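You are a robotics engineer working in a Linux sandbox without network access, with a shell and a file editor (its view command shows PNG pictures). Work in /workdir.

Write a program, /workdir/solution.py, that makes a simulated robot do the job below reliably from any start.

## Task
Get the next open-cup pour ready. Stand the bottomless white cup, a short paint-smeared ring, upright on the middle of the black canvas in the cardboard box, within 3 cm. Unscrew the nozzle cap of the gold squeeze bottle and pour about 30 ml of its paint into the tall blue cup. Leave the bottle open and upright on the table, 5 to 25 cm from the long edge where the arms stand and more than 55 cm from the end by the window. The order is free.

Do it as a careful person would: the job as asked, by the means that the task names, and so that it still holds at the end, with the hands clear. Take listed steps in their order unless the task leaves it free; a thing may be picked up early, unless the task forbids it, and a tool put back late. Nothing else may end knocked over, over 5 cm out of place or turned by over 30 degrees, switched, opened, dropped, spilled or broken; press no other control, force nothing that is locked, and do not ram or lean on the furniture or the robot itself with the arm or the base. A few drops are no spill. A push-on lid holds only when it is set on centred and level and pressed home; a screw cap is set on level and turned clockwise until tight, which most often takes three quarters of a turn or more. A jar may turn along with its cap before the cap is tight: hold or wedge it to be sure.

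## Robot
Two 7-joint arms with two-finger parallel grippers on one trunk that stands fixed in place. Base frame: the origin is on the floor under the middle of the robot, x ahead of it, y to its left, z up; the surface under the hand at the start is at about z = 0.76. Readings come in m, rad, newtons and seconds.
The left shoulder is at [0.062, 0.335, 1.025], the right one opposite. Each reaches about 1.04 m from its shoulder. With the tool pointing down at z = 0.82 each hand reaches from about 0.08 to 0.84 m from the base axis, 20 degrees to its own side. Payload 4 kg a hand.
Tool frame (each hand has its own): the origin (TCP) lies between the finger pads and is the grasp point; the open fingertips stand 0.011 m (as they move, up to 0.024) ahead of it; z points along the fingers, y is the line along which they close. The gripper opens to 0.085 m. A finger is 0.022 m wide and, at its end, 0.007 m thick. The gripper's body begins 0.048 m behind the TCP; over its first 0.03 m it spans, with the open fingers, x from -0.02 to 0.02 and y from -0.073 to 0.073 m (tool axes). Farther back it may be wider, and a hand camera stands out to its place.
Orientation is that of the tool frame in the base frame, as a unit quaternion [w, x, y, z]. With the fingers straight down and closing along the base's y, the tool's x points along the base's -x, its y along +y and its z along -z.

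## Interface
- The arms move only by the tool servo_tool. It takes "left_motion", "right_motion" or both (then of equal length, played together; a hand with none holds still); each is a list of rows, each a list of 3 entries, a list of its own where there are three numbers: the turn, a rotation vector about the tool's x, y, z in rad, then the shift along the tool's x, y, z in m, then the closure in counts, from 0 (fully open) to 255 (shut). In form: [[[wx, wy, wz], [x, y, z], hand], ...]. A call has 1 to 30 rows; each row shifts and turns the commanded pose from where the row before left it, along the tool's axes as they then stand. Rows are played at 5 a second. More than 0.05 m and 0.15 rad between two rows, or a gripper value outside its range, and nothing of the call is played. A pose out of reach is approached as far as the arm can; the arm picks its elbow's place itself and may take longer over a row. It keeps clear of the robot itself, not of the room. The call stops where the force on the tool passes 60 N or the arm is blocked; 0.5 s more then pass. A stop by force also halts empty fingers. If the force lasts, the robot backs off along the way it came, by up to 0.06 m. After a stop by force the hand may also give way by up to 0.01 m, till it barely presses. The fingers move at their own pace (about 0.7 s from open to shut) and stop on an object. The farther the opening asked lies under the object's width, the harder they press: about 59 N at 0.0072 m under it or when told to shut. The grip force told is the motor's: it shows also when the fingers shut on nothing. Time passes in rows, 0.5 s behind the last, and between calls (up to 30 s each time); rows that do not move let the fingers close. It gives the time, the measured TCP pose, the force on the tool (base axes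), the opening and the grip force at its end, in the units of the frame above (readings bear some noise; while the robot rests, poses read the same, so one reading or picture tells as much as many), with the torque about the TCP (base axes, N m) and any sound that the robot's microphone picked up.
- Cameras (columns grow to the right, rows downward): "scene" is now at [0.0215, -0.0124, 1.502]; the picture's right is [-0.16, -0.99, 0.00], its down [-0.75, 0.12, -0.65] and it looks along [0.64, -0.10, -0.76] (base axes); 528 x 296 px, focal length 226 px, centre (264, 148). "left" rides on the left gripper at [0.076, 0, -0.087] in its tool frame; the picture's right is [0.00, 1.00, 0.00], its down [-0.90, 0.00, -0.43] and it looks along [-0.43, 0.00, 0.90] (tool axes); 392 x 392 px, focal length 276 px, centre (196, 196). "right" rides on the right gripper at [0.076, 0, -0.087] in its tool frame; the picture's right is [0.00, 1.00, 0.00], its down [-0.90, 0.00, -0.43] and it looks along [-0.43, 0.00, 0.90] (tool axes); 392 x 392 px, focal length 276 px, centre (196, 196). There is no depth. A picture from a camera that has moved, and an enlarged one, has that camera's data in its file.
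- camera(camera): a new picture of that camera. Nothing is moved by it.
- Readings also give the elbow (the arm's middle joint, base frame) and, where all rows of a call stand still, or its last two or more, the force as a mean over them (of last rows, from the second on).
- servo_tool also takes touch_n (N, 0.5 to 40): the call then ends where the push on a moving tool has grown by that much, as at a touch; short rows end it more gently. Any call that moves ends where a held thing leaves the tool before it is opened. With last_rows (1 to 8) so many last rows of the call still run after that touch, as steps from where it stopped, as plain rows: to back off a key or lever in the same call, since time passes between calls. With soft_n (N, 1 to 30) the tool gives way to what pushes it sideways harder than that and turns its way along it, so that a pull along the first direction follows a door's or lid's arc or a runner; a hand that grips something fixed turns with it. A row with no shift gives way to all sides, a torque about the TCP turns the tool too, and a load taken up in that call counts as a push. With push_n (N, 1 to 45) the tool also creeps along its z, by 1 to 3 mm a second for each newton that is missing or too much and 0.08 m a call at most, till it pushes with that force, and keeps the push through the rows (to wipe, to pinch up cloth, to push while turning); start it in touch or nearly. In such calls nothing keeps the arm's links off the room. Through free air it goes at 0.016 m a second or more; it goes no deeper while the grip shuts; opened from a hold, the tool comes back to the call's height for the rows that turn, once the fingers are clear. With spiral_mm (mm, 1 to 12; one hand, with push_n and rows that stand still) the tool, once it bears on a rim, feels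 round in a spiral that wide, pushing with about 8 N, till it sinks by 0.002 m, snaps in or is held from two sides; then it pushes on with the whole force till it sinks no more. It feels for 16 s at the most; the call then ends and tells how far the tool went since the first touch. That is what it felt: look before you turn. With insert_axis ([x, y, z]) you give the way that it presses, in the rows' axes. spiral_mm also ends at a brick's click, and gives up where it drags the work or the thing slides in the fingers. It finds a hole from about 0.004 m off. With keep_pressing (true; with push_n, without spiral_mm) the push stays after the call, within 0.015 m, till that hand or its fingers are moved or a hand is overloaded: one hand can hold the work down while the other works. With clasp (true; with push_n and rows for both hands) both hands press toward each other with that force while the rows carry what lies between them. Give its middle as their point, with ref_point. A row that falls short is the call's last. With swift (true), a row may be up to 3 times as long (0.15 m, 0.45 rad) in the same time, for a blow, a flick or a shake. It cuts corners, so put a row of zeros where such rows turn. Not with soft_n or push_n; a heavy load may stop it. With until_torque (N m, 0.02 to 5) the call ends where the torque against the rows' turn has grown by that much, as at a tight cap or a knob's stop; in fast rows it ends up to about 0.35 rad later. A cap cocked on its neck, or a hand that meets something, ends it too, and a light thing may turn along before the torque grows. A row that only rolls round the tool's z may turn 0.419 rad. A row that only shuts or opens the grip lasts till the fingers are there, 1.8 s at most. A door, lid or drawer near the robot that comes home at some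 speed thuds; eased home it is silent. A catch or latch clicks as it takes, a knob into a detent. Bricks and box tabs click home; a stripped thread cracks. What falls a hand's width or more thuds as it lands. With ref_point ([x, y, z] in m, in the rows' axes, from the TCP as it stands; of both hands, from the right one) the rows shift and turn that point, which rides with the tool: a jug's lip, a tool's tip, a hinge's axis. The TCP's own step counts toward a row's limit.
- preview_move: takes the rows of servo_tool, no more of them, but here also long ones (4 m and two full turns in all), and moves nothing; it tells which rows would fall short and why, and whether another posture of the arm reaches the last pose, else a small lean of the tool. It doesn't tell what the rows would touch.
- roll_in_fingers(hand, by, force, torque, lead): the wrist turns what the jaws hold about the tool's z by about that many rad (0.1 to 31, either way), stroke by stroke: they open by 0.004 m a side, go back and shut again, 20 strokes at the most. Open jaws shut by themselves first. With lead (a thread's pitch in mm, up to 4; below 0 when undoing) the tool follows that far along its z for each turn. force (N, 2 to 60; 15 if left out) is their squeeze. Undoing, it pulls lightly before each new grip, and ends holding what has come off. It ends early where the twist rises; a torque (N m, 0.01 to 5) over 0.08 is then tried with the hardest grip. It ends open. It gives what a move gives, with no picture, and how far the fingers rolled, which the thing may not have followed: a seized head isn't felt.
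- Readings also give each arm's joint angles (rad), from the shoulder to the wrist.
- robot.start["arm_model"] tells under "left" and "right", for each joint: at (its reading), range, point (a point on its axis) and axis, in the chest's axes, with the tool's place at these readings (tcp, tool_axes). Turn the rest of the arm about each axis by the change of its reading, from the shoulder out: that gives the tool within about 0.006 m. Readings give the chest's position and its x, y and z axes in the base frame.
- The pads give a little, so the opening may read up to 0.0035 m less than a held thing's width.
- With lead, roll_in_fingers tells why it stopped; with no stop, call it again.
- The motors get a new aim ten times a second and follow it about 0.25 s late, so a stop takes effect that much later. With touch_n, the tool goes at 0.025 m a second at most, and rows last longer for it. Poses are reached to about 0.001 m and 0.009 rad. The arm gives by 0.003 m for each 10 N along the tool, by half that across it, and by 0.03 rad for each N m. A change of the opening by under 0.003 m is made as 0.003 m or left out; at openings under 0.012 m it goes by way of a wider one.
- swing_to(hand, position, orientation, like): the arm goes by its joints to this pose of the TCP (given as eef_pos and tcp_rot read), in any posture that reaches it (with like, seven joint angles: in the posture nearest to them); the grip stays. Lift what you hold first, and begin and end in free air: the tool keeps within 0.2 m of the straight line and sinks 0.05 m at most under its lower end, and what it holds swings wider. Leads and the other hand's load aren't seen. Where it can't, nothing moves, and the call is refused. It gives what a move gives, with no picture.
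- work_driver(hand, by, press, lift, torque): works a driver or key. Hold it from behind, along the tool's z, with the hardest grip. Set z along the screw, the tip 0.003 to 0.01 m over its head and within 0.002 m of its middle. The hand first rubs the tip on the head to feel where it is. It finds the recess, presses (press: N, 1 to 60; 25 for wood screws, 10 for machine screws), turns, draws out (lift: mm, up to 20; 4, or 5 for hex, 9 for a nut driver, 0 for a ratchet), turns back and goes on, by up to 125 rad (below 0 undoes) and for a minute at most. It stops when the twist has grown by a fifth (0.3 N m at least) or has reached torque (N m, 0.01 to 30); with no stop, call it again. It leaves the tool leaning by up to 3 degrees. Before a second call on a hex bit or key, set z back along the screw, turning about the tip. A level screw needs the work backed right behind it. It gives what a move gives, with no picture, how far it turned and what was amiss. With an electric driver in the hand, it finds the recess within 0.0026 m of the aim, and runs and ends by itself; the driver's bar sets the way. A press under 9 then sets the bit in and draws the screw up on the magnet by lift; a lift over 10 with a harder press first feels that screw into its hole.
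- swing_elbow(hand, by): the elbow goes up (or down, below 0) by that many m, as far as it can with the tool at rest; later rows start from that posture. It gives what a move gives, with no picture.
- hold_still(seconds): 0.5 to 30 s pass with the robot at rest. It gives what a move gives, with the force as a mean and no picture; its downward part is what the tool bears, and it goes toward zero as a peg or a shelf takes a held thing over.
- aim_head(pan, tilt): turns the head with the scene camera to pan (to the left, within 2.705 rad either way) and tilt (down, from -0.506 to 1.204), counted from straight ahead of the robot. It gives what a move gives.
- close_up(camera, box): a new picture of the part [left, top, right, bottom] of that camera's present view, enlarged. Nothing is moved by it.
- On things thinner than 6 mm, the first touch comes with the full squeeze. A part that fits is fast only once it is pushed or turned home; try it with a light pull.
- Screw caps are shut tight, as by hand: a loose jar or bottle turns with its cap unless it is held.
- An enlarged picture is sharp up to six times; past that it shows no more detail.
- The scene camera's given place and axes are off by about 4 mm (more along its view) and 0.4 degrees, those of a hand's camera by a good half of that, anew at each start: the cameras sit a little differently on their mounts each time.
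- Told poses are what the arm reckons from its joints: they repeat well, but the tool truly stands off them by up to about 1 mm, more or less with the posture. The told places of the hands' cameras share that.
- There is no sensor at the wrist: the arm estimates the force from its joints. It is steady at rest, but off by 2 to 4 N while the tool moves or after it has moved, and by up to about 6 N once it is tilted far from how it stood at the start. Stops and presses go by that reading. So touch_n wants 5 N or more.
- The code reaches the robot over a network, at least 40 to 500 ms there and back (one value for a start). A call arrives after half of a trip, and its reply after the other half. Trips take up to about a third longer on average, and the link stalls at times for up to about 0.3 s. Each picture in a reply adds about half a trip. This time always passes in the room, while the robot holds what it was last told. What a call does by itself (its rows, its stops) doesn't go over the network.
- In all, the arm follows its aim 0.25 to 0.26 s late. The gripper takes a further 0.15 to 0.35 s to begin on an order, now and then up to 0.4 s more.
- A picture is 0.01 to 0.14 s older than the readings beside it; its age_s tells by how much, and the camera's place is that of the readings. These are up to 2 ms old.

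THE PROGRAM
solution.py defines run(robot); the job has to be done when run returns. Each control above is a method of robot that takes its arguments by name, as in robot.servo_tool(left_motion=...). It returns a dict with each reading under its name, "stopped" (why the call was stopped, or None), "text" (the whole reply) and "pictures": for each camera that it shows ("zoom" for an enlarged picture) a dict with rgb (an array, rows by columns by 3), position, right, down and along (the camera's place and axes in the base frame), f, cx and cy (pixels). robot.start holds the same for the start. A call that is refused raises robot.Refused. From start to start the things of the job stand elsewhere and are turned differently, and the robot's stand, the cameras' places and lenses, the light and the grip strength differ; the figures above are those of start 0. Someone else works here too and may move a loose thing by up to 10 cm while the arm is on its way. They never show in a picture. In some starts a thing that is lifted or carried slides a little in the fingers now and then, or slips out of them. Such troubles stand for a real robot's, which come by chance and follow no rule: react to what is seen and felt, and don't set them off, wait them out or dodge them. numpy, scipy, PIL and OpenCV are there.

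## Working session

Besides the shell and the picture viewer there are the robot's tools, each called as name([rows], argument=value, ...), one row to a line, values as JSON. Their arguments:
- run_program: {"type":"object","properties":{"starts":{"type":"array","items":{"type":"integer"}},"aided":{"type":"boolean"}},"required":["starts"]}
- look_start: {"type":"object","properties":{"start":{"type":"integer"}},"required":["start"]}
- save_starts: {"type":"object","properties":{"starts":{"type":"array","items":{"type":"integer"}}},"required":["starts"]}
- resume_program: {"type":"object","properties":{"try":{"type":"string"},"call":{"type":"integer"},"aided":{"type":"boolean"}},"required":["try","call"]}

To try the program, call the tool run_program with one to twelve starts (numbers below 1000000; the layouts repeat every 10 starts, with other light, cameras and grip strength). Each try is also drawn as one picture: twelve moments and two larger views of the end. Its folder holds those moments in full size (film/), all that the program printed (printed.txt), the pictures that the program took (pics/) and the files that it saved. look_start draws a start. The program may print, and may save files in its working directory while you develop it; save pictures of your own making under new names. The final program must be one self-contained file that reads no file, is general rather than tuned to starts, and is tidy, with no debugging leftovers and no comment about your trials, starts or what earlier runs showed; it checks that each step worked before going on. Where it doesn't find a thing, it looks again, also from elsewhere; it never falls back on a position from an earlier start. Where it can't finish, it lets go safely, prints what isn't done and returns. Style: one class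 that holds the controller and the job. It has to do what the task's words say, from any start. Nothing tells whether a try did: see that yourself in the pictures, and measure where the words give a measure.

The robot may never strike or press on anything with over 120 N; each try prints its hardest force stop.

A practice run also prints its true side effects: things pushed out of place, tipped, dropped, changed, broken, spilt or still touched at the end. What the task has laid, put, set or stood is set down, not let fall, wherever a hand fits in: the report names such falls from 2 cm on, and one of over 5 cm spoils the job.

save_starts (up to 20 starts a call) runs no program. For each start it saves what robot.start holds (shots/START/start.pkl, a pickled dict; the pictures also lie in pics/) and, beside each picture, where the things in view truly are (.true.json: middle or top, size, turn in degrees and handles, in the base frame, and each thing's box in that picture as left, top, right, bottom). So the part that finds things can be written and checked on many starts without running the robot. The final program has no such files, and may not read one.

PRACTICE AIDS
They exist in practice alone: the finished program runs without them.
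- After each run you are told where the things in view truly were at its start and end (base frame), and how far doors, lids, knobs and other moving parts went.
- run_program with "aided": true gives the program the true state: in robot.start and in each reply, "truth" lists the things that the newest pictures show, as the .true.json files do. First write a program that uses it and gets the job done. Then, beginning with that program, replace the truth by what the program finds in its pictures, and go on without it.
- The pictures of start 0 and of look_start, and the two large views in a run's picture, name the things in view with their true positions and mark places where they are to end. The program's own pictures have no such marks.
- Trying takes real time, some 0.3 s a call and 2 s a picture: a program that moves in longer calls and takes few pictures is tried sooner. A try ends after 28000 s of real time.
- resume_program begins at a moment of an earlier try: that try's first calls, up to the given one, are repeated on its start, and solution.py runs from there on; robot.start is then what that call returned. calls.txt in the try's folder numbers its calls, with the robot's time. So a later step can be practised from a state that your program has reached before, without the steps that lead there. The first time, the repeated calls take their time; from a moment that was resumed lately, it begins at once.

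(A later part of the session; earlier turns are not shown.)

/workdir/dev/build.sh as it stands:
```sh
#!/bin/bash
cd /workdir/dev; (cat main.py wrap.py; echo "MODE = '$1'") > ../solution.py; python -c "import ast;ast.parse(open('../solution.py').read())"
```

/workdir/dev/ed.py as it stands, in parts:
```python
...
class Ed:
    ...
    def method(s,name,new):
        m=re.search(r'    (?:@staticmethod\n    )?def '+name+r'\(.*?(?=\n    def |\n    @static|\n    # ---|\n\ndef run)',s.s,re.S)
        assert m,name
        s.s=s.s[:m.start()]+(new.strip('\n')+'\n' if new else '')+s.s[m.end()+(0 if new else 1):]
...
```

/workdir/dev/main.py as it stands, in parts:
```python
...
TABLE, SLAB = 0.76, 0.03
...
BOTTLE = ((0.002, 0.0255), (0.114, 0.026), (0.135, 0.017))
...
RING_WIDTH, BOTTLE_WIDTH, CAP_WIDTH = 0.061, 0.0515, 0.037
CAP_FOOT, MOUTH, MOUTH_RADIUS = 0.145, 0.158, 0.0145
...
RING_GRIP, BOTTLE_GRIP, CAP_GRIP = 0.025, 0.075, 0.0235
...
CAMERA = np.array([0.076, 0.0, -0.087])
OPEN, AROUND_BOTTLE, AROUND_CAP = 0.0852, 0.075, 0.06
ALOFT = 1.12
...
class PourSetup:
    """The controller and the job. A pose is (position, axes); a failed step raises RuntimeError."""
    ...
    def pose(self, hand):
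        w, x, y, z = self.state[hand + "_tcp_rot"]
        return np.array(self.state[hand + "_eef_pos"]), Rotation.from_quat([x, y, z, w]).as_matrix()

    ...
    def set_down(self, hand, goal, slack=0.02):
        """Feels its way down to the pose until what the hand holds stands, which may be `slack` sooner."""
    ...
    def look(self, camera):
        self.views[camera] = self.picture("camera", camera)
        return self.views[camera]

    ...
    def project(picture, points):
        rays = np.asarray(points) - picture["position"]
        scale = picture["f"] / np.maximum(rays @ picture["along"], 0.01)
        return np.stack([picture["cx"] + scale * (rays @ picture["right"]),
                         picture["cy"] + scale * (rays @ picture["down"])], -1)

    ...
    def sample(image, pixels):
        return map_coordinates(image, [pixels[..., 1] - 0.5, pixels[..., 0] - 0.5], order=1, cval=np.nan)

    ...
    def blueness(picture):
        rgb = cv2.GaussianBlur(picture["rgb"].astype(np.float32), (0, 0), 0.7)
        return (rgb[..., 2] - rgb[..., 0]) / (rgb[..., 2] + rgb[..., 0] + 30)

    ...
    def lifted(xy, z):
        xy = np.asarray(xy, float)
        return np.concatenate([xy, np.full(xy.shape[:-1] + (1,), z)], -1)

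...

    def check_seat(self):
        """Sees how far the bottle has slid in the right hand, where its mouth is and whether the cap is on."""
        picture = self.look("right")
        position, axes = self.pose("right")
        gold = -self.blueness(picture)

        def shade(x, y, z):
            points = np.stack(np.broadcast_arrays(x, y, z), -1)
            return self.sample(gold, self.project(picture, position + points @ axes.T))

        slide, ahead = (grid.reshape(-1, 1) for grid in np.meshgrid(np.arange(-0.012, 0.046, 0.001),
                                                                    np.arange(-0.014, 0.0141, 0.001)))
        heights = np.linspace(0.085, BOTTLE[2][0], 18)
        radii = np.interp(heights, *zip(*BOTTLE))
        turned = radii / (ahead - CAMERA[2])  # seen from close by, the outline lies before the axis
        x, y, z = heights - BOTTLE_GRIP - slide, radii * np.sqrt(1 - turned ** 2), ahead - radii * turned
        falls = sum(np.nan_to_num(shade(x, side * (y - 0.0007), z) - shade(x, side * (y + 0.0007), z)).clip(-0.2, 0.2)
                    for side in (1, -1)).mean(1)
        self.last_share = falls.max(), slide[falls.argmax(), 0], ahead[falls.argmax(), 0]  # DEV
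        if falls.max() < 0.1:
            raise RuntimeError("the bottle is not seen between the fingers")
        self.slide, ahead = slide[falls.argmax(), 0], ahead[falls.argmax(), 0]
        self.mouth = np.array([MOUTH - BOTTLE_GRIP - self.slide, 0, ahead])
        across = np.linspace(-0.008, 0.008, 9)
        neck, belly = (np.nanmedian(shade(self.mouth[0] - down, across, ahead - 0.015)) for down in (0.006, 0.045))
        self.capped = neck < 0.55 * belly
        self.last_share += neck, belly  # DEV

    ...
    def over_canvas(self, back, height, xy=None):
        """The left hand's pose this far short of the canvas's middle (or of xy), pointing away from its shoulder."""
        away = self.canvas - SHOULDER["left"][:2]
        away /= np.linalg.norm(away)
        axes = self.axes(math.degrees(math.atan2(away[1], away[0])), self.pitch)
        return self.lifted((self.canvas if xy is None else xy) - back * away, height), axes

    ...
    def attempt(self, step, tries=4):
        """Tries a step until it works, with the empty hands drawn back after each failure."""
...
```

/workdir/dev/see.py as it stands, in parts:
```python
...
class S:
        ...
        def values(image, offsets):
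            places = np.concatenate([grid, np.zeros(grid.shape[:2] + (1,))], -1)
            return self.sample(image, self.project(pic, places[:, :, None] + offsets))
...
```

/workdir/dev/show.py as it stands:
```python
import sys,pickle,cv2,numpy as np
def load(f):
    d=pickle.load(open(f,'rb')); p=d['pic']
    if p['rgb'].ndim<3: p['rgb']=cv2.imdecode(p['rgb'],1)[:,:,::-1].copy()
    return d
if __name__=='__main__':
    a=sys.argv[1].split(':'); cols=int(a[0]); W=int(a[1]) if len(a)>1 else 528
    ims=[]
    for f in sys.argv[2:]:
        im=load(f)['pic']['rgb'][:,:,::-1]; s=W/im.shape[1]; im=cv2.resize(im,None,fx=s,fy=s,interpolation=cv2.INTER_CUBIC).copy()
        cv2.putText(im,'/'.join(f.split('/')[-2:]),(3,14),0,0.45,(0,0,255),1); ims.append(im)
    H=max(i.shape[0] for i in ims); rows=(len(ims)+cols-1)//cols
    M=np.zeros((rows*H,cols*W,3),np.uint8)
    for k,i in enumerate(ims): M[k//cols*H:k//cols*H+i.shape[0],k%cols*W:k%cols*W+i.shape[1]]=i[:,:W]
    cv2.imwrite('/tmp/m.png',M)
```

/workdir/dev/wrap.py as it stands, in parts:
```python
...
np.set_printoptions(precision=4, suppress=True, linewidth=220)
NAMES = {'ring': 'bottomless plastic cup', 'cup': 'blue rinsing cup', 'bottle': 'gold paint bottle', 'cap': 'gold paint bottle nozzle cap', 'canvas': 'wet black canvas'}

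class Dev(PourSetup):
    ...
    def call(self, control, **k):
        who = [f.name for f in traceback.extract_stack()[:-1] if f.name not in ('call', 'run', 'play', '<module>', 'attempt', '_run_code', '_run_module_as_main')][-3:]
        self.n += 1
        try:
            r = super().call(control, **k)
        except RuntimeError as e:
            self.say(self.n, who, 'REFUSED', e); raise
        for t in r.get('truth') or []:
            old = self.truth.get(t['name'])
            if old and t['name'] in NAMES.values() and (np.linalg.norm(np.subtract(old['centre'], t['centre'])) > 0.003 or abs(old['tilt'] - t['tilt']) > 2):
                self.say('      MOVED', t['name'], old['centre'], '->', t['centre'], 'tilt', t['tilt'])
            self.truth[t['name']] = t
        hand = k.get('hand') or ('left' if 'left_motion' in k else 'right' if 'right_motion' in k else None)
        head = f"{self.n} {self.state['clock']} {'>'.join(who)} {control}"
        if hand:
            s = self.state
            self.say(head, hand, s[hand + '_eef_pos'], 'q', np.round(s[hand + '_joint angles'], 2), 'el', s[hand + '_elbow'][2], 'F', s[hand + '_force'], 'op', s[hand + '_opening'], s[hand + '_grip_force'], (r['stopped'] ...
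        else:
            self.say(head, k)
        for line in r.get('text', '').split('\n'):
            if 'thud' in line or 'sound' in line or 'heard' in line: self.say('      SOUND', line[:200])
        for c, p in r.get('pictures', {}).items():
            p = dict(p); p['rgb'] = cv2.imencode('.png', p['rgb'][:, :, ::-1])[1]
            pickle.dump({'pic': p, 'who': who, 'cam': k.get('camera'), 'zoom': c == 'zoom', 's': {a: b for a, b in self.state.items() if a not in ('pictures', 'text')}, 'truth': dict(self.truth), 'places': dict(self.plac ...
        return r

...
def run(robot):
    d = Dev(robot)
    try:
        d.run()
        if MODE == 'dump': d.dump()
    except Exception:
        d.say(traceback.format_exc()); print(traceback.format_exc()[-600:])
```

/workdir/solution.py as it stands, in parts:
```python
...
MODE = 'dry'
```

```bash
cd /workdir/dev; ./e <<'E'
e.method('check_seat','''
    def check_seat(self):
        """Sees how far the bottle has slid in the right hand, where its mouth is and whether the cap is on."""
        picture = self.look("right")
        position, axes = self.pose("right")
        gold = -self.blueness(picture)

        def shade(x, y, z):
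            points = np.stack(np.broadcast_arrays(x - BOTTLE_GRIP - slide, y + aside, z + ahead), -1)
            return np.nan_to_num(self.sample(gold, self.project(picture, position + points @ axes.T)), nan=0.3)

        slide, aside, ahead = (grid.reshape(-1, 1) for grid in np.meshgrid(
            np.arange(-0.012, 0.046, 0.001), np.arange(-0.004, 0.0041, 0.001), np.arange(-0.021, 0.0211, 0.0015)))
        heights = np.r_[np.linspace(0.1, BOTTLE[2][0], 12), np.linspace(CAP_FOOT, MOUTH - 0.001, 5)]
        radii = np.where(heights < CAP_FOOT, np.interp(heights, *zip(*BOTTLE)), NECK)
        turned = radii / (ahead - CAMERA[2])  # seen from close by, the outline lies before the axis
        y, z = radii * np.sqrt(1 - turned ** 2), -radii * turned
        falls = [shade(heights, side * (y - 0.001), z) - shade(heights, side * (y + 0.001), z) for side in (1, -1)]
        across = np.linspace(-0.01, 0.01, 7)
        falls.append(shade(MOUTH - 0.002, across, -0.012) - shade(MOUTH + 0.005, across, 0.012))
        score = np.hstack(falls).clip(-0.25, 0.25).mean(1) - 0.3 * (shade(MOUTH + 0.008, across, 0).mean(1) - 0.3).clip(0)
        slide, aside, ahead = (grid[score.argmax()] for grid in (slide, aside, ahead))
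        self.last_share = score.max(), slide[0], ahead[0], aside[0]  # DEV
        if score.max() < 0.06:
            raise RuntimeError("the bottle is not seen between the fingers")
        self.slide, self.mouth = slide[0], np.array([MOUTH - BOTTLE_GRIP - slide[0], 0, ahead[0]])
        neck, belly = (np.median(shade(height, across, -0.015)) for height in (MOUTH - 0.006, 0.115))
        self.capped = neck < 0.55 * belly
        self.last_share += neck, belly  # DEV
''')
e.rep("CAP_FOOT, MOUTH, MOUTH_RADIUS = 0.145, 0.158, 0.0145","CAP_FOOT, MOUTH, NECK = 0.145, 0.158, 0.0155")
e.rep("sign * MOUTH_RADIUS","sign * (NECK - 0.001)")
E
cat > t9.py <<'E'
import sys,glob,numpy as np,time,main
from show import load
from main import *
np.set_printoptions(precision=1,suppress=True,linewidth=200)
class R: start=None
j=PourSetup(R); rows=[]
if len(sys.argv)>2: main.NECK=float(sys.argv[2])
for f in sorted(glob.glob(f'../runs/{sys.argv[1]}_start*/p[0-9]*.pkl')):
    d=load(f)
    if 'check_seat' not in d['who']: continue
    j.state=d['s']; j.look=lambda c:d['pic']; t=d['truth']['gold paint bottle']; pos,ax=j.pose('right')
    loc=ax.T@(np.array(t['centre'])-pos); cap=d['truth']['gold paint bottle nozzle cap']; capped=np.linalg.norm(np.subtract(cap['centre'],t['centre']))<0.092
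    try: j.check_seat()
    except RuntimeError as e: print(f,e)
    s=j.last_share; rows.append([s[0]*100,1000*s[1],1000*(0.004-loc[0]),1000*s[2],1000*loc[2],1000*s[3],j.capped,capped,100*s[4]/s[5]]); r=rows[-1]
    if abs(r[1]-r[2])>5 or abs(r[3]-r[4])>5 or j.capped!=capped or r[2]>8: print(f[8:],np.array(r,float))
rows=np.array(rows,float)
for c in (0,1):
    r=rows[rows[:,7]==c]; print('capped',c,len(r),'score',r[:,0].min(),r[:,0].mean().round(1),'slide err',(r[:,1]-r[:,2]).mean().round(1),(r[:,1]-r[:,2]).std().round(1),'ahead err',(r[:,3]-r[:,4]).mean().round(1),(r[:,3]-r[:,4]).std().round(1),'neck',r[:,8].min().round(),r[:,8].max().round())
E
time python t9.py 012 0.0155 & python t9.py 012 0.0145 | tail -2; wait
```

```text
012_start31/p112.pkl [12.8 17.   0.2  0.   0.2  1.   0.   1.  72.8]
012_start32/p060.pkl [12.9  9.  -0.5 -3.   1.2  3.   0.   1.  73.1]
012_start32/p084.pkl [ 22.   18.   24.9   0.    1.    2.    0.    0.  121.4]
012_start32/p089.pkl [19.4 22.  27.   0.  -0.2  2.   0.   0.  96.7]
012_start32/p094.pkl [ 21.7  23.   27.2 -10.5  -1.4   2.    0.    0.  110.4]
012_start32/p099.pkl [ 22.8  23.   28.  -10.5  -1.7   2.    0.    0.  107.4]
012_start33/p078.pkl [14.1 -4.   0.2 -1.5  5.1  0.   1.   1.  32.3]
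012_start33/p092.pkl [ 23.   -3.    0.5   0.    5.2   1.    0.    0.  144.8]
012_start33/p093.pkl [ 23.   -3.    0.5   0.    5.2   1.    0.    0.  144.6]
012_start33/p102.pkl [ 24.5  -3.    0.    0.    5.3   0.    0.    0.  113.7]
012_start33/p107.pkl [ 22.5  -3.   -0.4   0.    5.7  -1.    0.    0.  100.8]
012_start33/p119.pkl [ 21.7   0.    2.8  -3.    3.4   0.    0.    0.  114.9]
012_start34/p058.pkl [14.1 11.  -0.5 -3.  -6.4  0.   0.   1.  68.9]
012_start34/p065.pkl [13.9 11.   0.2 -3.  -6.4  0.   0.   1.  66.2]
012_start34/p093.pkl [ 20.5  -2.    1.1   0.   -7.9   0.    0.    0.  102.7]
012_start35/p079.pkl [13.6 11.  -0.   0.   2.2 -2.   0.   1.  89.5]
012_start35/p085.pkl [14.4 12.   0.4 -1.5  1.9 -2.   0.   1.  74. ]
012_start35/p092.pkl [15.  13.   0.8 -1.5  2.4 -2.   0.   1.  71.1]
012_start35/p115.pkl [ 21.6  24.   27.6  -6.    0.2  -2.    0.    0.  108.6]
012_start35/p120.pkl [19.  25.  28.7  0.   0.4 -2.   0.   0.  91.4]
012_start35/p127.pkl [ 21.7  25.   27.9  -6.    0.9  -2.    0.    0.  110. ]
012_start35/p132.pkl [ 23.   26.   29.9  -9.   -5.1  -2.    0.    0.  110.5]
012_start36/p082.pkl [14.8 -1.   0.4  0.  -5.1  0.   1.   1.  22.3]
012_start36/p108.pkl [ 24.1   0.    0.3   0.   -5.4   0.    0.    0.  118.7]
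012_start36/p113.pkl [ 21.4   0.    0.9   3.   -4.8   0.    0.    0.  104.1]
012_start36/p118.pkl [ 24.4   0.    1.5   1.5  -5.1   0.    0.    0.  126.1]
012_start37/p069.pkl [12.5 15.   0.1  1.5 -1.4  3.   0.   1.  73.5]
012_start38/p091.pkl [13.9 -5.   0.2  1.5  4.7 -1.   1.   1.  39.4]
012_start38/p115.pkl [ 23.5  -3.   -0.   -3.    4.   -2.    0.    0.  101.9]
012_start38/p120.pkl [20.8 -2.   0.6 -3.   3.2 -2.   0.   0.  92.6]
012_start38/p130.pkl [ 22.7  -3.    0.2  -1.5   4.1  -2.    0.    0.  112.7]
capped 0 69 score 18.96772003173828 22.8 slide err -1.9 2.0 ahead err -0.6 3.9 neck 88.0 147.0
capped 1 18 score 12.122581481933594 13.9 slide err 4.6 7.3 ahead err 0.2 3.3 neck 21.0 89.0
capped 0 69 score 18.589372634887695 22.5 slide err -1.9 2.0 ahead err -2.0 4.3 neck 88.0 142.0
capped 1 18 score 11.919486999511719 13.7 slide err 2.2 6.4 ahead err 0.4 3.3 neck 21.0 89.0
real	0m17.601s
user	0m14.829s
sys	0m2.670s
```

```bash
cd /workdir/dev; ./e <<'E'
e.method('check_seat','''
    def check_seat(self):
        """Sees how far the bottle has slid in the right hand, where its mouth is and whether the cap is on."""
        def shade(x, y, z):
            points = np.stack(np.broadcast_arrays(x - BOTTLE_GRIP - slide, y + aside, z + ahead), -1)
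            return np.nan_to_num(self.sample(gold, self.project(picture, position + points @ axes.T)), nan=0.3)

        picture = self.look("right")
        position, axes = self.pose("right")
        gold, across, fits = -self.blueness(picture), np.linspace(-0.01, 0.01, 5), []
        slide, aside, ahead = (grid.reshape(-1, 1) for grid in np.meshgrid(
            np.arange(-0.012, 0.046, 0.001), np.arange(-0.004, 0.0041, 0.001), np.arange(-0.015, 0.0151, 0.0015)))
        for top in (BOTTLE[2][0], MOUTH):  # where the gold ends with the cap on, and with it off
            heights = np.linspace(0.1, top, 16)
            radii = np.interp(heights, *zip(*BOTTLE, (CAP_FOOT, NECK)))
            turned = radii / (ahead - CAMERA[2])  # seen from close by, the outline lies before the axis
            y, z = radii * np.sqrt(1 - turned ** 2), -radii * turned
            falls = [shade(heights, side * (y - 0.001), z) - shade(heights, side * (y + 0.001), z) for side in (1, -1)]
            falls.append(shade(top - 0.003, across, -0.012) - shade(top + 0.005, across, 0.012))
            above = np.median(shade(top + 0.014, 1.2 * across, 0), 1)
            score = np.hstack(falls).clip(-0.25, 0.25).mean(1) - 0.5 * (above - 0.3).clip(0)
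            fits.append((score.max(), top < MOUTH, slide[score.argmax(), 0], ahead[score.argmax(), 0]))
        self.last_share = (*max(fits), min(fits)[0])  # DEV
        score, self.capped, self.slide, ahead = max(fits)
        if score < 0.08:
            raise RuntimeError("the bottle is not seen between the fingers")
        self.mouth = np.array([MOUTH - BOTTLE_GRIP - self.slide, 0, ahead])
''')
E
sed -i 's/rows.append(\[s\[0\]\*100.*; r=rows\[-1\]/rows.append([s[0]*100,1000*s[2],1000*(0.004-loc[0]),1000*s[3],1000*loc[2],0,j.capped,capped,100*(s[0]-s[4])]); r=rows[-1]/; s/abs(r\[3\]-r\[4\])>5/abs(r[3]-r[4])>8/' t9.py; time python t9.py 012 0.0155
```

```text
012_start32/p060.pkl [19.7 -6.  -0.5 -0.   1.2  0.   1.   1.   7. ]
012_start32/p084.pkl [21.3 18.  24.9  1.5  1.   0.   0.   0.   9.9]
012_start32/p089.pkl [18.1 21.  27.  -0.  -0.2  0.   0.   0.   5.9]
012_start32/p094.pkl [20.2 21.  27.2 -7.5 -1.4  0.   0.   0.   7. ]
012_start32/p099.pkl [ 21.   22.   28.  -10.5  -1.7   0.    0.    0.    8.7]
012_start33/p078.pkl [21.8 -5.   0.2 -0.   5.1  0.   1.   1.   8.9]
012_start33/p102.pkl [22.5 -5.   0.   1.5  5.3  0.   0.   0.   7.4]
012_start34/p052.pkl [22.3 -6.  -0.5 -0.  -5.9  0.   1.   1.   8.3]
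012_start34/p058.pkl [20.6 -6.  -0.5 -0.  -6.4  0.   1.   1.   7.6]
012_start34/p065.pkl [21.5 -5.   0.2 -0.  -6.4  0.   1.   1.   8.1]
012_start35/p115.pkl [21.4 23.  27.6  1.5  0.2  0.   0.   0.   8.9]
012_start35/p120.pkl [18.  24.  28.7  1.5  0.4  0.   0.   0.   6.7]
012_start35/p127.pkl [21.4 24.  27.9  1.5  0.9  0.   0.   0.   8.8]
012_start35/p132.pkl [22.2 25.  29.9 -7.5 -5.1  0.   0.   0.   9. ]
012_start36/p082.pkl [23.5 -3.   0.4  3.  -5.1  0.   1.   1.   9.2]
012_start36/p108.pkl [23.2 -2.   0.3  3.  -5.4  0.   0.   0.   7.9]
012_start36/p113.pkl [21.3 -2.   0.9  4.5 -4.8  0.   0.   0.   9.3]
012_start38/p091.pkl [20.8 -5.   0.2  1.5  4.7  0.   1.   1.   7.4]
capped 0 69 score 17.998573303222656 21.5 slide err -2.3 2.1 ahead err 0.1 4.1 neck 4.0 11.0
capped 1 18 score 18.719921112060547 21.9 slide err -3.1 2.4 ahead err 2.2 3.3 neck 7.0 11.0
real	0m20.710s
user	0m17.770s
sys	0m3.131s
```

```bash
cd /workdir/dev; ./e <<'E'
e.method('grip','''
    def grip(self, hand, opening):
        """Drives the fingers to an opening and returns the one at which they come to rest."""
        self.closure[hand] = int(np.clip(round((OPEN - opening) / OPEN * 255), 0, 255))
        reached = math.inf
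        for _ in range(4):
            self.call("servo_tool", **{hand + "_motion": [[[0, 0, 0], [0, 0, 0], self.closure[hand]]]})
            before, reached = reached, self.state[hand + "_opening"]
            if abs(reached - before) < 0.001 or (abs(reached - opening) < 0.001 and self.state[hand + "_grip_force"] < 0.6):
                break
        return reached
''')
e.method('take','''
    def take(self, hand, thing, width, squeeze):
        """Shuts the fingers on a thing of this width and checks that they press on it."""
        wide = self.state[hand + "_opening"]
        opening = self.grip(hand, width - squeeze)
        if not width - squeeze < opening < width + 0.006 or self.state[hand + "_grip_force"] < 2:
            self.grip(hand, wide)
            raise RuntimeError(f"the fingers missed the {thing}")
        self.held[hand] = thing, opening
        self.places.pop(thing, None)
''')
e.rep("RING_GRIP, BOTTLE_GRIP, CAP_GRIP = 0.025,","RING_GRIP, BOTTLE_GRIP, CAP_GRIP = 0.0265,")
e.rep('self.take("left", "ring", RING_WIDTH, 0.006)','self.take("left", "ring", RING_WIDTH, 0.013)')
e.rep("grasp = self.lifted(xy, TABLE + RING_GRIP)\n","grasp = self.lifted(xy - RING_AHEAD * self.axes(heading)[:2, 2], TABLE + RING_GRIP)\n")
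e.rep("(self.lifted(far[:2], 1.1), far, close, grasp, self.lifted(xy, 1.1))","(self.lifted(far[:2], 1.1), far, close, grasp, self.lifted(grasp[:2], ALOFT))")
e.rep("(self.canvas if xy is None else xy) - back * away","(self.canvas if xy is None else xy) - (back + RING_AHEAD) * away")
e.rep("# Height of the TCP over a thing's foot when it is gripped.\n","# Height of the TCP over a thing's foot when it is gripped; the ring's axis lies ahead of the TCP.\n")
e.rep("0.075, 0.0235\n","0.075, 0.0235\nRING_AHEAD = 0.005\n")
e.rep('self.set_down("left", self.over_canvas(0, standing))','self.set_down("left", self.over_canvas(0, standing), 0.032)')
e.rep("self.over_canvas(0.02, 0.925), self.over_canvas(0, standing + 0.02), step=0.025","self.over_canvas(0.02, 0.935), self.over_canvas(0, standing + 0.038), step=0.025")
E
python - <<'E'
s=open('/workdir/dev/wrap.py').read()
s=s.replace("        d.run()\n","        if MODE == 'ring':\n            d.attempt(d.get_ready); print(d.attempt(d.place_ring)); return\n        d.run()\n")
s=s.replace("""            if old and t['name'] in NAMES.values()""","""            if t['name'] == NAMES['ring'] and self.held['left'] and self.held['left'][0] == 'ring':
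                p, ax = self.pose('left'); rel = 1000 * ax.T @ (np.array(t['centre']) - p); self.rel = 'REL %.0f %.0f %.0f' % tuple(rel)
            elif old and t['name'] in NAMES.values()""")
s=s.replace("s[hand + '_grip_force'], (r","s[hand + '_grip_force'], self.rel, (r").replace("        for t in r.get('truth') or []:","        self.rel = ''\n        for t in r.get('truth') or []:")
open('/workdir/dev/wrap.py','w').write(s)
E
./build.sh ring
```

```text
(no output)
```

run_program(starts=[31,32,33,35,36,38,40,41,42,43,44,45], aided=true)

```text
start 31: the program ran to its end; ended at 83 s after 41 calls; force stops 0; side effects: none; picture: runs/013_start31/film.png
truly, at the start (base frame, m): bottomless plastic cup middle [0.442, 0.029, 0.779], turned 128.0 degrees; wet black canvas middle [0.917, -0.053, 0.827], turned -48.0 degrees; gold paint bottle middle [0.447, -0.452, 0.839], turned 21.0 degrees; blue rinsing cup middle [0.371, -0.135, 0.815], turned 165.0 degrees; table front edge top [0.405, -0.25, 0.76], turned -90.0 degrees; gold paint bottle nozzle cap middle [0.447, -0.452, 0.928], turned 21.0 degrees; black paint bottle nozzle cap middle [0.7, -0.609, 0.978], turned -105.0 degrees; black paint bottle middle [0.7, -0.609, 0.864], turned -105.0 degrees
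truly, at the end (base frame, m): bottomless plastic cup middle [0.911, -0.049, 0.868], turned 178.0 degrees; wet black canvas middle [0.917, -0.054, 0.827], turned -49.0 degrees; gold paint bottle middle [0.447, -0.452, 0.839], turned 21.0 degrees; blue rinsing cup middle [0.371, -0.135, 0.815], turned 165.0 degrees; table front edge top [0.405, -0.25, 0.76], turned -90.0 degrees; gold paint bottle nozzle cap middle [0.447, -0.452, 0.928], turned 21.0 degrees; black paint bottle nozzle cap middle [0.7, -0.609, 0.978], turned -105.0 degrees; cardboard splash box middle [0.897, -0.025, 0.871], turned -90.0 degrees; black paint bottle middle [0.7, -0.609, 0.864], turned -105.0 degrees; paint spinner middle [0.9, -0.05, 0.795], turned to -0.9 degrees (shut 0.0, open 360.0)
truly, parts that move: paint spinner turns from 0 (shut) to 360 (open) degrees: -0 at the start, -1.3 to -0 on the way, -0.9 at the end
True

start 32: the program ran to its end; ended at 70 s after 40 calls; force stops 0; side effects: none; picture: runs/013_start32/film.png
truly, at the start (base frame, m): bottomless plastic cup middle [0.467, 0.422, 0.779], turned -177.0 degrees; wet black canvas middle [0.917, -0.003, 0.827], turned -48.0 degrees; gold paint bottle middle [0.458, -0.101, 0.839], turned 74.0 degrees; blue rinsing cup middle [0.322, 0.12, 0.815], turned -85.0 degrees; table front edge top [0.405, -0.2, 0.76], turned -90.0 degrees; gold paint bottle nozzle cap middle [0.458, -0.101, 0.928], turned 74.0 degrees
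truly, at the end (base frame, m): bottomless plastic cup middle [0.916, -0.003, 0.868], turned -158.0 degrees; wet black canvas middle [0.918, -0.003, 0.827], turned -47.0 degrees; gold paint bottle middle [0.458, -0.101, 0.839], turned 74.0 degrees; blue rinsing cup middle [0.322, 0.12, 0.815], turned -85.0 degrees; table front edge top [0.405, -0.2, 0.76], turned -90.0 degrees; black paint bottle nozzle cap middle [0.7, -0.457, 0.978], turned -105.0 degrees; gold paint bottle nozzle cap middle [0.458, -0.101, 0.928], turned 74.0 degrees; cardboard splash box middle [0.897, 0.025, 0.871], turned -90.0 degrees; black paint bottle middle [0.7, -0.457, 0.864], turned -105.0 degrees; paint spinner middle [0.9, 0.0, 0.795], turned to 0.9 degrees (shut 0.0, open 360.0)
truly, parts that move: paint spinner turns from 0 (shut) to 360 (open) degrees: -0 at the start, -0 to 0.9 on the way, 0.9 at the end
True

start 33: the program ran to its end; ended at 86 s after 41 calls; force stops 0; side effects: none; picture: runs/013_start33/film.png
truly, at the start (base frame, m): bottomless plastic cup middle [0.384, 0.336, 0.779], turned 76.0 degrees; wet black canvas middle [0.918, 0.047, 0.827], turned -48.0 degrees; gold paint bottle middle [0.362, -0.232, 0.839], turned 98.0 degrees; blue rinsing cup middle [0.388, 0.067, 0.815], turned 172.0 degrees; table front edge top [0.405, -0.15, 0.76], turned -90.0 degrees; gold paint bottle nozzle cap middle [0.362, -0.232, 0.928], turned 98.0 degrees; black paint bottle nozzle cap middle [0.661, -0.45, 0.978], turned -105.0 degrees; black paint bottle middle [0.661, -0.45, 0.864], turned -105.0 degrees
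truly, at the end (base frame, m): bottomless plastic cup middle [0.919, 0.043, 0.868], turned 117.0 degrees; wet black canvas middle [0.918, 0.047, 0.827], turned -47.0 degrees; gold paint bottle middle [0.362, -0.232, 0.839], turned 98.0 degrees; blue rinsing cup middle [0.388, 0.067, 0.815], turned 172.0 degrees; table front edge top [0.405, -0.15, 0.76], turned -90.0 degrees; black paint bottle nozzle cap middle [0.661, -0.45, 0.978], turned -105.0 degrees; gold paint bottle nozzle cap middle [0.362, -0.232, 0.928], turned 98.0 degrees; black paint bottle middle [0.661, -0.45, 0.864], turned -105.0 degrees; cardboard splash box middle [0.897, 0.075, 0.871], turned -90.0 degrees; paint spinner middle [0.9, 0.05, 0.795], turned to 0.2 degrees (shut 0.0, open 360.0); white mixing cup middle [0.65, -0.61, 0.808], turned -90.0 degrees
truly, parts that move: paint spinner turns from 0 (shut) to 360 (open) degrees: -0 at the start, -0 to 0.3 on the way, 0.2 at the end
True

start 35: the program ran to its end; ended at 82 s after 43 calls; force stops 0; side effects: none; picture: runs/013_start35/film.png
truly, at the start (base frame, m): bottomless plastic cup middle [0.288, 0.269, 0.779], turned -170.0 degrees; wet black canvas middle [0.867, -0.053, 0.827], turned -48.0 degrees; gold paint bottle middle [0.413, -0.493, 0.839], turned 146.0 degrees; blue rinsing cup middle [0.359, -0.11, 0.815], turned -48.0 degrees; table front edge top [0.355, -0.25, 0.76], turned -90.0 degrees; gold paint bottle nozzle cap middle [0.413, -0.493, 0.928], turned 146.0 degrees; black paint bottle nozzle cap middle [0.692, -0.55, 0.978], turned -105.0 degrees; cardboard splash box middle [0.847, -0.025, 0.871], turned -90.0 degrees; black paint bottle middle [0.692, -0.55, 0.864],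 turned -105.0 degrees; paint spinner middle [0.85, -0.05, 0.795], turned to -0.0 degrees (shut 0.0, open 360.0)
truly, at the end (base frame, m): bottomless plastic cup middle [0.864, -0.05, 0.868], turned -100.0 degrees; wet black canvas middle [0.867, -0.054, 0.827], turned -49.0 degrees; gold paint bottle middle [0.413, -0.493, 0.839], turned 146.0 degrees; blue rinsing cup middle [0.359, -0.11, 0.815], turned -48.0 degrees; table front edge top [0.355, -0.25, 0.76], turned -90.0 degrees; gold paint bottle nozzle cap middle [0.413, -0.493, 0.928], turned 146.0 degrees; black paint bottle nozzle cap middle [0.692, -0.55, 0.978], turned -105.0 degrees; cardboard splash box middle [0.847, -0.025, 0.871], turned -90.0 degrees; black paint bottle middle [0.692, -0.55, 0.864], turned -105.0 degrees; paint spinner middle [0.85, -0.05, 0.795], turned to -1.4 degrees (shut 0.0, open 360.0)
truly, parts that move: paint spinner turns from 0 (shut) to 360 (open) degrees: -0 at the start, -1.4 to -0 on the way, -1.4 at the end
True

start 36: the program ran to its end; ended at 98 s after 40 calls; force stops 0; side effects: none; picture: runs/013_start36/film.png
truly, at the start (base frame, m): bottomless plastic cup middle [0.449, 0.114, 0.779], turned -105.0 degrees; wet black canvas middle [0.868, 0.047, 0.827], turned -48.0 degrees; gold paint bottle middle [0.341, -0.166, 0.839], turned 20.0 degrees; blue rinsing cup middle [0.261, 0.194, 0.815], turned 112.0 degrees; table front edge top [0.355, -0.15, 0.76], turned -90.0 degrees; gold paint bottle nozzle cap middle [0.341, -0.166, 0.928], turned 20.0 degrees; black paint bottle nozzle cap middle [0.65, -0.494, 0.978], turned -105.0 degrees
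truly, at the end (base frame, m): bottomless plastic cup middle [0.87, 0.05, 0.868], turned -145.0 degrees; wet black canvas middle [0.868, 0.047, 0.827], turned -47.0 degrees; gold paint bottle middle [0.341, -0.166, 0.839], turned 20.0 degrees; blue rinsing cup middle [0.261, 0.194, 0.815], turned 112.0 degrees; table front edge top [0.355, -0.15, 0.76], turned -90.0 degrees; black paint bottle nozzle cap middle [0.65, -0.494, 0.978], turned -105.0 degrees; black paint bottle middle [0.65, -0.494, 0.864], turned -105.0 degrees; gold paint bottle nozzle cap middle [0.341, -0.166, 0.928], turned 20.0 degrees; cardboard splash box middle [0.847, 0.075, 0.871], turned -90.0 degrees; white mixing cup middle [0.6, -0.61, 0.808], turned -90.0 degrees; paint spinner middle [0.85, 0.05, 0.795], turned to 0.2 degrees (shut 0.0, open 360.0)
truly, parts that move: paint spinner turns from 0 (shut) to 360 (open) degrees: -0 at the start, -0.1 to 0.2 on the way, 0.2 at the end
True

start 38: the program ran to its end; ended at 81 s after 40 calls; force stops 0; side effects: none; picture: runs/013_start38/film.png
truly, at the start (base frame, m): bottomless plastic cup middle [0.406, 0.308, 0.779], turned 42.0 degrees; wet black canvas middle [0.867, -0.003, 0.827], turned -48.0 degrees; gold paint bottle middle [0.356, -0.217, 0.839], turned 89.0 degrees; blue rinsing cup middle [0.315, -0.016, 0.815], turned 110.0 degrees; table front edge top [0.355, -0.2, 0.76], turned -90.0 degrees; gold paint bottle nozzle cap middle [0.356, -0.217, 0.928], turned 89.0 degrees; black paint bottle nozzle cap middle [0.65, -0.531, 0.978], turned -105.0 degrees
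truly, at the end (base frame, m): bottomless plastic cup middle [0.87, -0.004, 0.868], turned 80.0 degrees; wet black canvas middle [0.868, -0.003, 0.827], turned -48.0 degrees; gold paint bottle middle [0.356, -0.217, 0.839], turned 89.0 degrees; blue rinsing cup middle [0.315, -0.016, 0.815], turned 110.0 degrees; table front edge top [0.355, -0.2, 0.76], turned -90.0 degrees; black paint bottle nozzle cap middle [0.65, -0.531, 0.978], turned -105.0 degrees; gold paint bottle nozzle cap middle [0.356, -0.217, 0.928], turned 89.0 degrees; black paint bottle middle [0.65, -0.531, 0.864], turned -105.0 degrees; cardboard splash box middle [0.847, 0.025, 0.871], turned -90.0 degrees; white mixing cup middle [0.6, -0.66, 0.808], turned -90.0 degrees; paint spinner middle [0.85, 0.0, 0.795], turned to -0.0 degrees (shut 0.0, open 360.0)
truly, parts that move: paint spinner turns from 0 (shut) to 360 (open) degrees: -0 at the start, -0 to 0.3 on the way, -0 at the end
True

start 40: the program ran to its end; ended at 98 s after 42 calls; force stops 0; side effects: none; picture: runs/013_start40/film.png
truly, at the start (base frame, m): bottomless plastic cup middle [0.386, 0.329, 0.779], turned -85.0 degrees; wet black canvas middle [0.918, 0.047, 0.827], turned -48.0 degrees; gold paint bottle middle [0.437, -0.163, 0.839], turned 24.0 degrees; blue rinsing cup middle [0.44, 0.029, 0.815], turned -139.0 degrees; table front edge top [0.405, -0.15, 0.76], turned -90.0 degrees; gold paint bottle nozzle cap middle [0.437, -0.163, 0.928], turned 24.0 degrees; black paint bottle nozzle cap middle [0.7, -0.502, 0.978], turned -105.0 degrees
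truly, at the end (base frame, m): bottomless plastic cup middle [0.916, 0.053, 0.868], turned -33.0 degrees; wet black canvas middle [0.918, 0.046, 0.827], turned -48.0 degrees; gold paint bottle middle [0.437, -0.163, 0.839], turned 24.0 degrees; blue rinsing cup middle [0.44, 0.029, 0.815], turned -139.0 degrees; table front edge top [0.405, -0.15, 0.76], turned -90.0 degrees; black paint bottle nozzle cap middle [0.7, -0.502, 0.978], turned -105.0 degrees; gold paint bottle nozzle cap middle [0.437, -0.163, 0.928], turned 24.0 degrees; cardboard splash box middle [0.897, 0.075, 0.871], turned -90.0 degrees; black paint bottle middle [0.7, -0.502, 0.864], turned -105.0 degrees; white mixing cup middle [0.65, -0.61, 0.808], turned -90.0 degrees; paint spinner middle [0.9, 0.05, 0.795], turned to -0.4 degrees (shut 0.0, open 360.0)
truly, parts that move: paint spinner turns from 0 (shut) to 360 (open) degrees: -0 at the start, -0.5 to -0 on the way, -0.4 at the end
True

start 41: the program ran to its end; ended at 84 s after 55 calls; force stops 0; side effects: none; picture: runs/013_start41/film.png
truly, at the start (base frame, m): bottomless plastic cup middle [0.442, 0.029, 0.779], turned 128.0 degrees; wet black canvas middle [0.917, -0.053, 0.827], turned -48.0 degrees; gold paint bottle middle [0.447, -0.452, 0.839], turned 21.0 degrees; blue rinsing cup middle [0.371, -0.135, 0.815], turned 165.0 degrees; table front edge top [0.405, -0.25, 0.76], turned -90.0 degrees; gold paint bottle nozzle cap middle [0.447, -0.452, 0.928], turned 21.0 degrees; black paint bottle nozzle cap middle [0.7, -0.609, 0.978], turned -105.0 degrees; cardboard splash box middle [0.897, -0.025, 0.871], turned -90.0 degrees
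truly, at the end (base frame, m): bottomless plastic cup middle [0.917, -0.051, 0.868], turned -166.0 degrees; wet black canvas middle [0.918, -0.053, 0.827], turned -48.0 degrees; gold paint bottle middle [0.447, -0.452, 0.839], turned 21.0 degrees; blue rinsing cup middle [0.371, -0.135, 0.815], turned 165.0 degrees; table front edge top [0.405, -0.25, 0.76], turned -90.0 degrees; gold paint bottle nozzle cap middle [0.447, -0.452, 0.928], turned 21.0 degrees; black paint bottle nozzle cap middle [0.7, -0.609, 0.978], turned -105.0 degrees; cardboard splash box middle [0.897, -0.025, 0.871], turned -90.0 degrees; black paint bottle middle [0.7, -0.609, 0.864], turned -105.0 degrees; paint spinner middle [0.9, -0.05, 0.795], turned to 0.1 degrees (shut 0.0, open 360.0)
truly, parts that move: paint spinner turns from 0 (shut) to 360 (open) degrees: -0 at the start, -0 to 0.1 on the way, 0.1 at the end
place_ring: the ring is no longer where it was
True

start 42: the program ran to its end; ended at 74 s after 40 calls; force stops 0; side effects: none; picture: runs/013_start42/film.png
truly, at the start (base frame, m): bottomless plastic cup middle [0.467, 0.422, 0.779], turned -177.0 degrees; wet black canvas middle [0.917, -0.003, 0.827], turned -48.0 degrees; gold paint bottle middle [0.458, -0.101, 0.839], turned 74.0 degrees; blue rinsing cup middle [0.322, 0.12, 0.815], turned -85.0 degrees; table front edge top [0.405, -0.2, 0.76], turned -90.0 degrees; gold paint bottle nozzle cap middle [0.458, -0.101, 0.928], turned 74.0 degrees; black paint bottle nozzle cap middle [0.7, -0.457, 0.978], turned -105.0 degrees
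truly, at the end (base frame, m): bottomless plastic cup middle [0.913, -0.002, 0.868], turned -158.0 degrees; wet black canvas middle [0.918, -0.003, 0.827], turned -47.0 degrees; gold paint bottle middle [0.458, -0.101, 0.839], turned 74.0 degrees; blue rinsing cup middle [0.322, 0.12, 0.815], turned -85.0 degrees; table front edge top [0.405, -0.2, 0.76], turned -90.0 degrees; black paint bottle nozzle cap middle [0.7, -0.457, 0.978], turned -105.0 degrees; gold paint bottle nozzle cap middle [0.458, -0.101, 0.928], turned 74.0 degrees; cardboard splash box middle [0.897, 0.025, 0.871], turned -90.0 degrees; black paint bottle middle [0.7, -0.457, 0.864], turned -105.0 degrees; paint spinner middle [0.9, 0.0, 0.795], turned to 0.4 degrees (shut 0.0, open 360.0)
truly, parts that move: paint spinner turns from 0 (shut) to 360 (open) degrees: -0 at the start, -0 to 0.4 on the way, 0.4 at the end
True

start 43: the program ran to its end; ended at 76 s after 41 calls; force stops 0; side effects: none; picture: runs/013_start43/film.png
truly, at the start (base frame, m): bottomless plastic cup middle [0.384, 0.336, 0.779], turned 76.0 degrees; wet black canvas middle [0.918, 0.047, 0.827], turned -48.0 degrees; gold paint bottle middle [0.362, -0.232, 0.839], turned 98.0 degrees; blue rinsing cup middle [0.388, 0.067, 0.815], turned 172.0 degrees; table front edge top [0.405, -0.15, 0.76], turned -90.0 degrees; gold paint bottle nozzle cap middle [0.362, -0.232, 0.928], turned 98.0 degrees; black paint bottle nozzle cap middle [0.661, -0.45, 0.978], turned -105.0 degrees; black paint bottle middle [0.661, -0.45, 0.864], turned -105.0 degrees
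truly, at the end (base frame, m): bottomless plastic cup middle [0.914, 0.051, 0.868], turned 117.0 degrees; wet black canvas middle [0.918, 0.047, 0.827], turned -47.0 degrees; gold paint bottle middle [0.362, -0.232, 0.839], turned 98.0 degrees; blue rinsing cup middle [0.388, 0.067, 0.815], turned 172.0 degrees; table front edge top [0.405, -0.15, 0.76], turned -90.0 degrees; black paint bottle nozzle cap middle [0.661, -0.45, 0.978], turned -105.0 degrees; gold paint bottle nozzle cap middle [0.362, -0.232, 0.928], turned 98.0 degrees; black paint bottle middle [0.661, -0.45, 0.864], turned -105.0 degrees; cardboard splash box middle [0.897, 0.075, 0.871], turned -90.0 degrees; white mixing cup middle [0.65, -0.61, 0.808], turned -90.0 degrees; paint spinner middle [0.9, 0.05, 0.795], turned to 0.3 degrees (shut 0.0, open 360.0)
truly, parts that move: paint spinner turns from 0 (shut) to 360 (open) degrees: -0 at the start, -0 to 0.3 on the way, 0.3 at the end
True

start 44: the program ran to its end; ended at 80 s after 38 calls; force stops 0; side effects: none; picture: runs/013_start44/film.png
truly, at the start (base frame, m): bottomless plastic cup middle [0.554, 0.163, 0.779], turned -152.0 degrees; wet black canvas middle [0.967, -0.003, 0.827], turned -48.0 degrees; gold paint bottle middle [0.404, -0.318, 0.839], turned -131.0 degrees; blue rinsing cup middle [0.38, -0.013, 0.815], turned -179.0 degrees; table front edge top [0.455, -0.2, 0.76], turned -90.0 degrees; gold paint bottle nozzle cap middle [0.404, -0.318, 0.928], turned -131.0 degrees
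truly, at the end (base frame, m): bottomless plastic cup middle [0.967, -0.002, 0.868], turned 178.0 degrees; wet black canvas middle [0.968, -0.003, 0.827], turned -47.0 degrees; gold paint bottle middle [0.404, -0.318, 0.839], turned -131.0 degrees; blue rinsing cup middle [0.38, -0.013, 0.815], turned -179.0 degrees; table front edge top [0.455, -0.2, 0.76], turned -90.0 degrees; gold paint bottle nozzle cap middle [0.404, -0.318, 0.928], turned -131.0 degrees; black paint bottle nozzle cap middle [0.75, -0.448, 0.978], turned -105.0 degrees; cardboard splash box middle [0.947, 0.025, 0.871], turned -90.0 degrees; paint spinner middle [0.95, 0.0, 0.795], turned to 0.3 degrees (shut 0.0, open 360.0); black paint bottle middle [0.75, -0.448, 0.864], turned -105.0 degrees
truly, parts that move: paint spinner turns from 0 (shut) to 360 (open) degrees: -0 at the start, -0 to 0.3 on the way, 0.3 at the end
True

start 45: the program ran to its end; ended at 93 s after 43 calls; force stops 0; side effects: none; picture: runs/013_start45/film.png
truly, at the start (base frame, m): bottomless plastic cup middle [0.288, 0.269, 0.779], turned -170.0 degrees; wet black canvas middle [0.867, -0.053, 0.827], turned -48.0 degrees; gold paint bottle middle [0.413, -0.493, 0.839], turned 146.0 degrees; blue rinsing cup middle [0.359, -0.11, 0.815], turned -48.0 degrees; table front edge top [0.355, -0.25, 0.76], turned -90.0 degrees; gold paint bottle nozzle cap middle [0.413, -0.493, 0.928], turned 146.0 degrees; black paint bottle nozzle cap middle [0.692, -0.55, 0.978], turned -105.0 degrees; black paint bottle middle [0.692, -0.55, 0.864], turned -105.0 degrees
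truly, at the end (base frame, m): bottomless plastic cup middle [0.874, -0.054, 0.868], turned -99.0 degrees; wet black canvas middle [0.867, -0.054, 0.827], turned -49.0 degrees; gold paint bottle middle [0.413, -0.493, 0.839], turned 146.0 degrees; blue rinsing cup middle [0.359, -0.11, 0.815], turned -48.0 degrees; table front edge top [0.355, -0.25, 0.76], turned -90.0 degrees; gold paint bottle nozzle cap middle [0.413, -0.493, 0.928], turned 146.0 degrees; black paint bottle nozzle cap middle [0.692, -0.55, 0.978], turned -105.0 degrees; cardboard splash box middle [0.847, -0.025, 0.871], turned -90.0 degrees; black paint bottle middle [0.692, -0.55, 0.864], turned -105.0 degrees; paint spinner middle [0.85, -0.05, 0.795], turned to -1.3 degrees (shut 0.0, open 360.0)
truly, parts that move: paint spinner turns from 0 (shut) to 360 (open) degrees: -0 at the start, -1.3 to -0 on the way, -1.3 at the end
True
```

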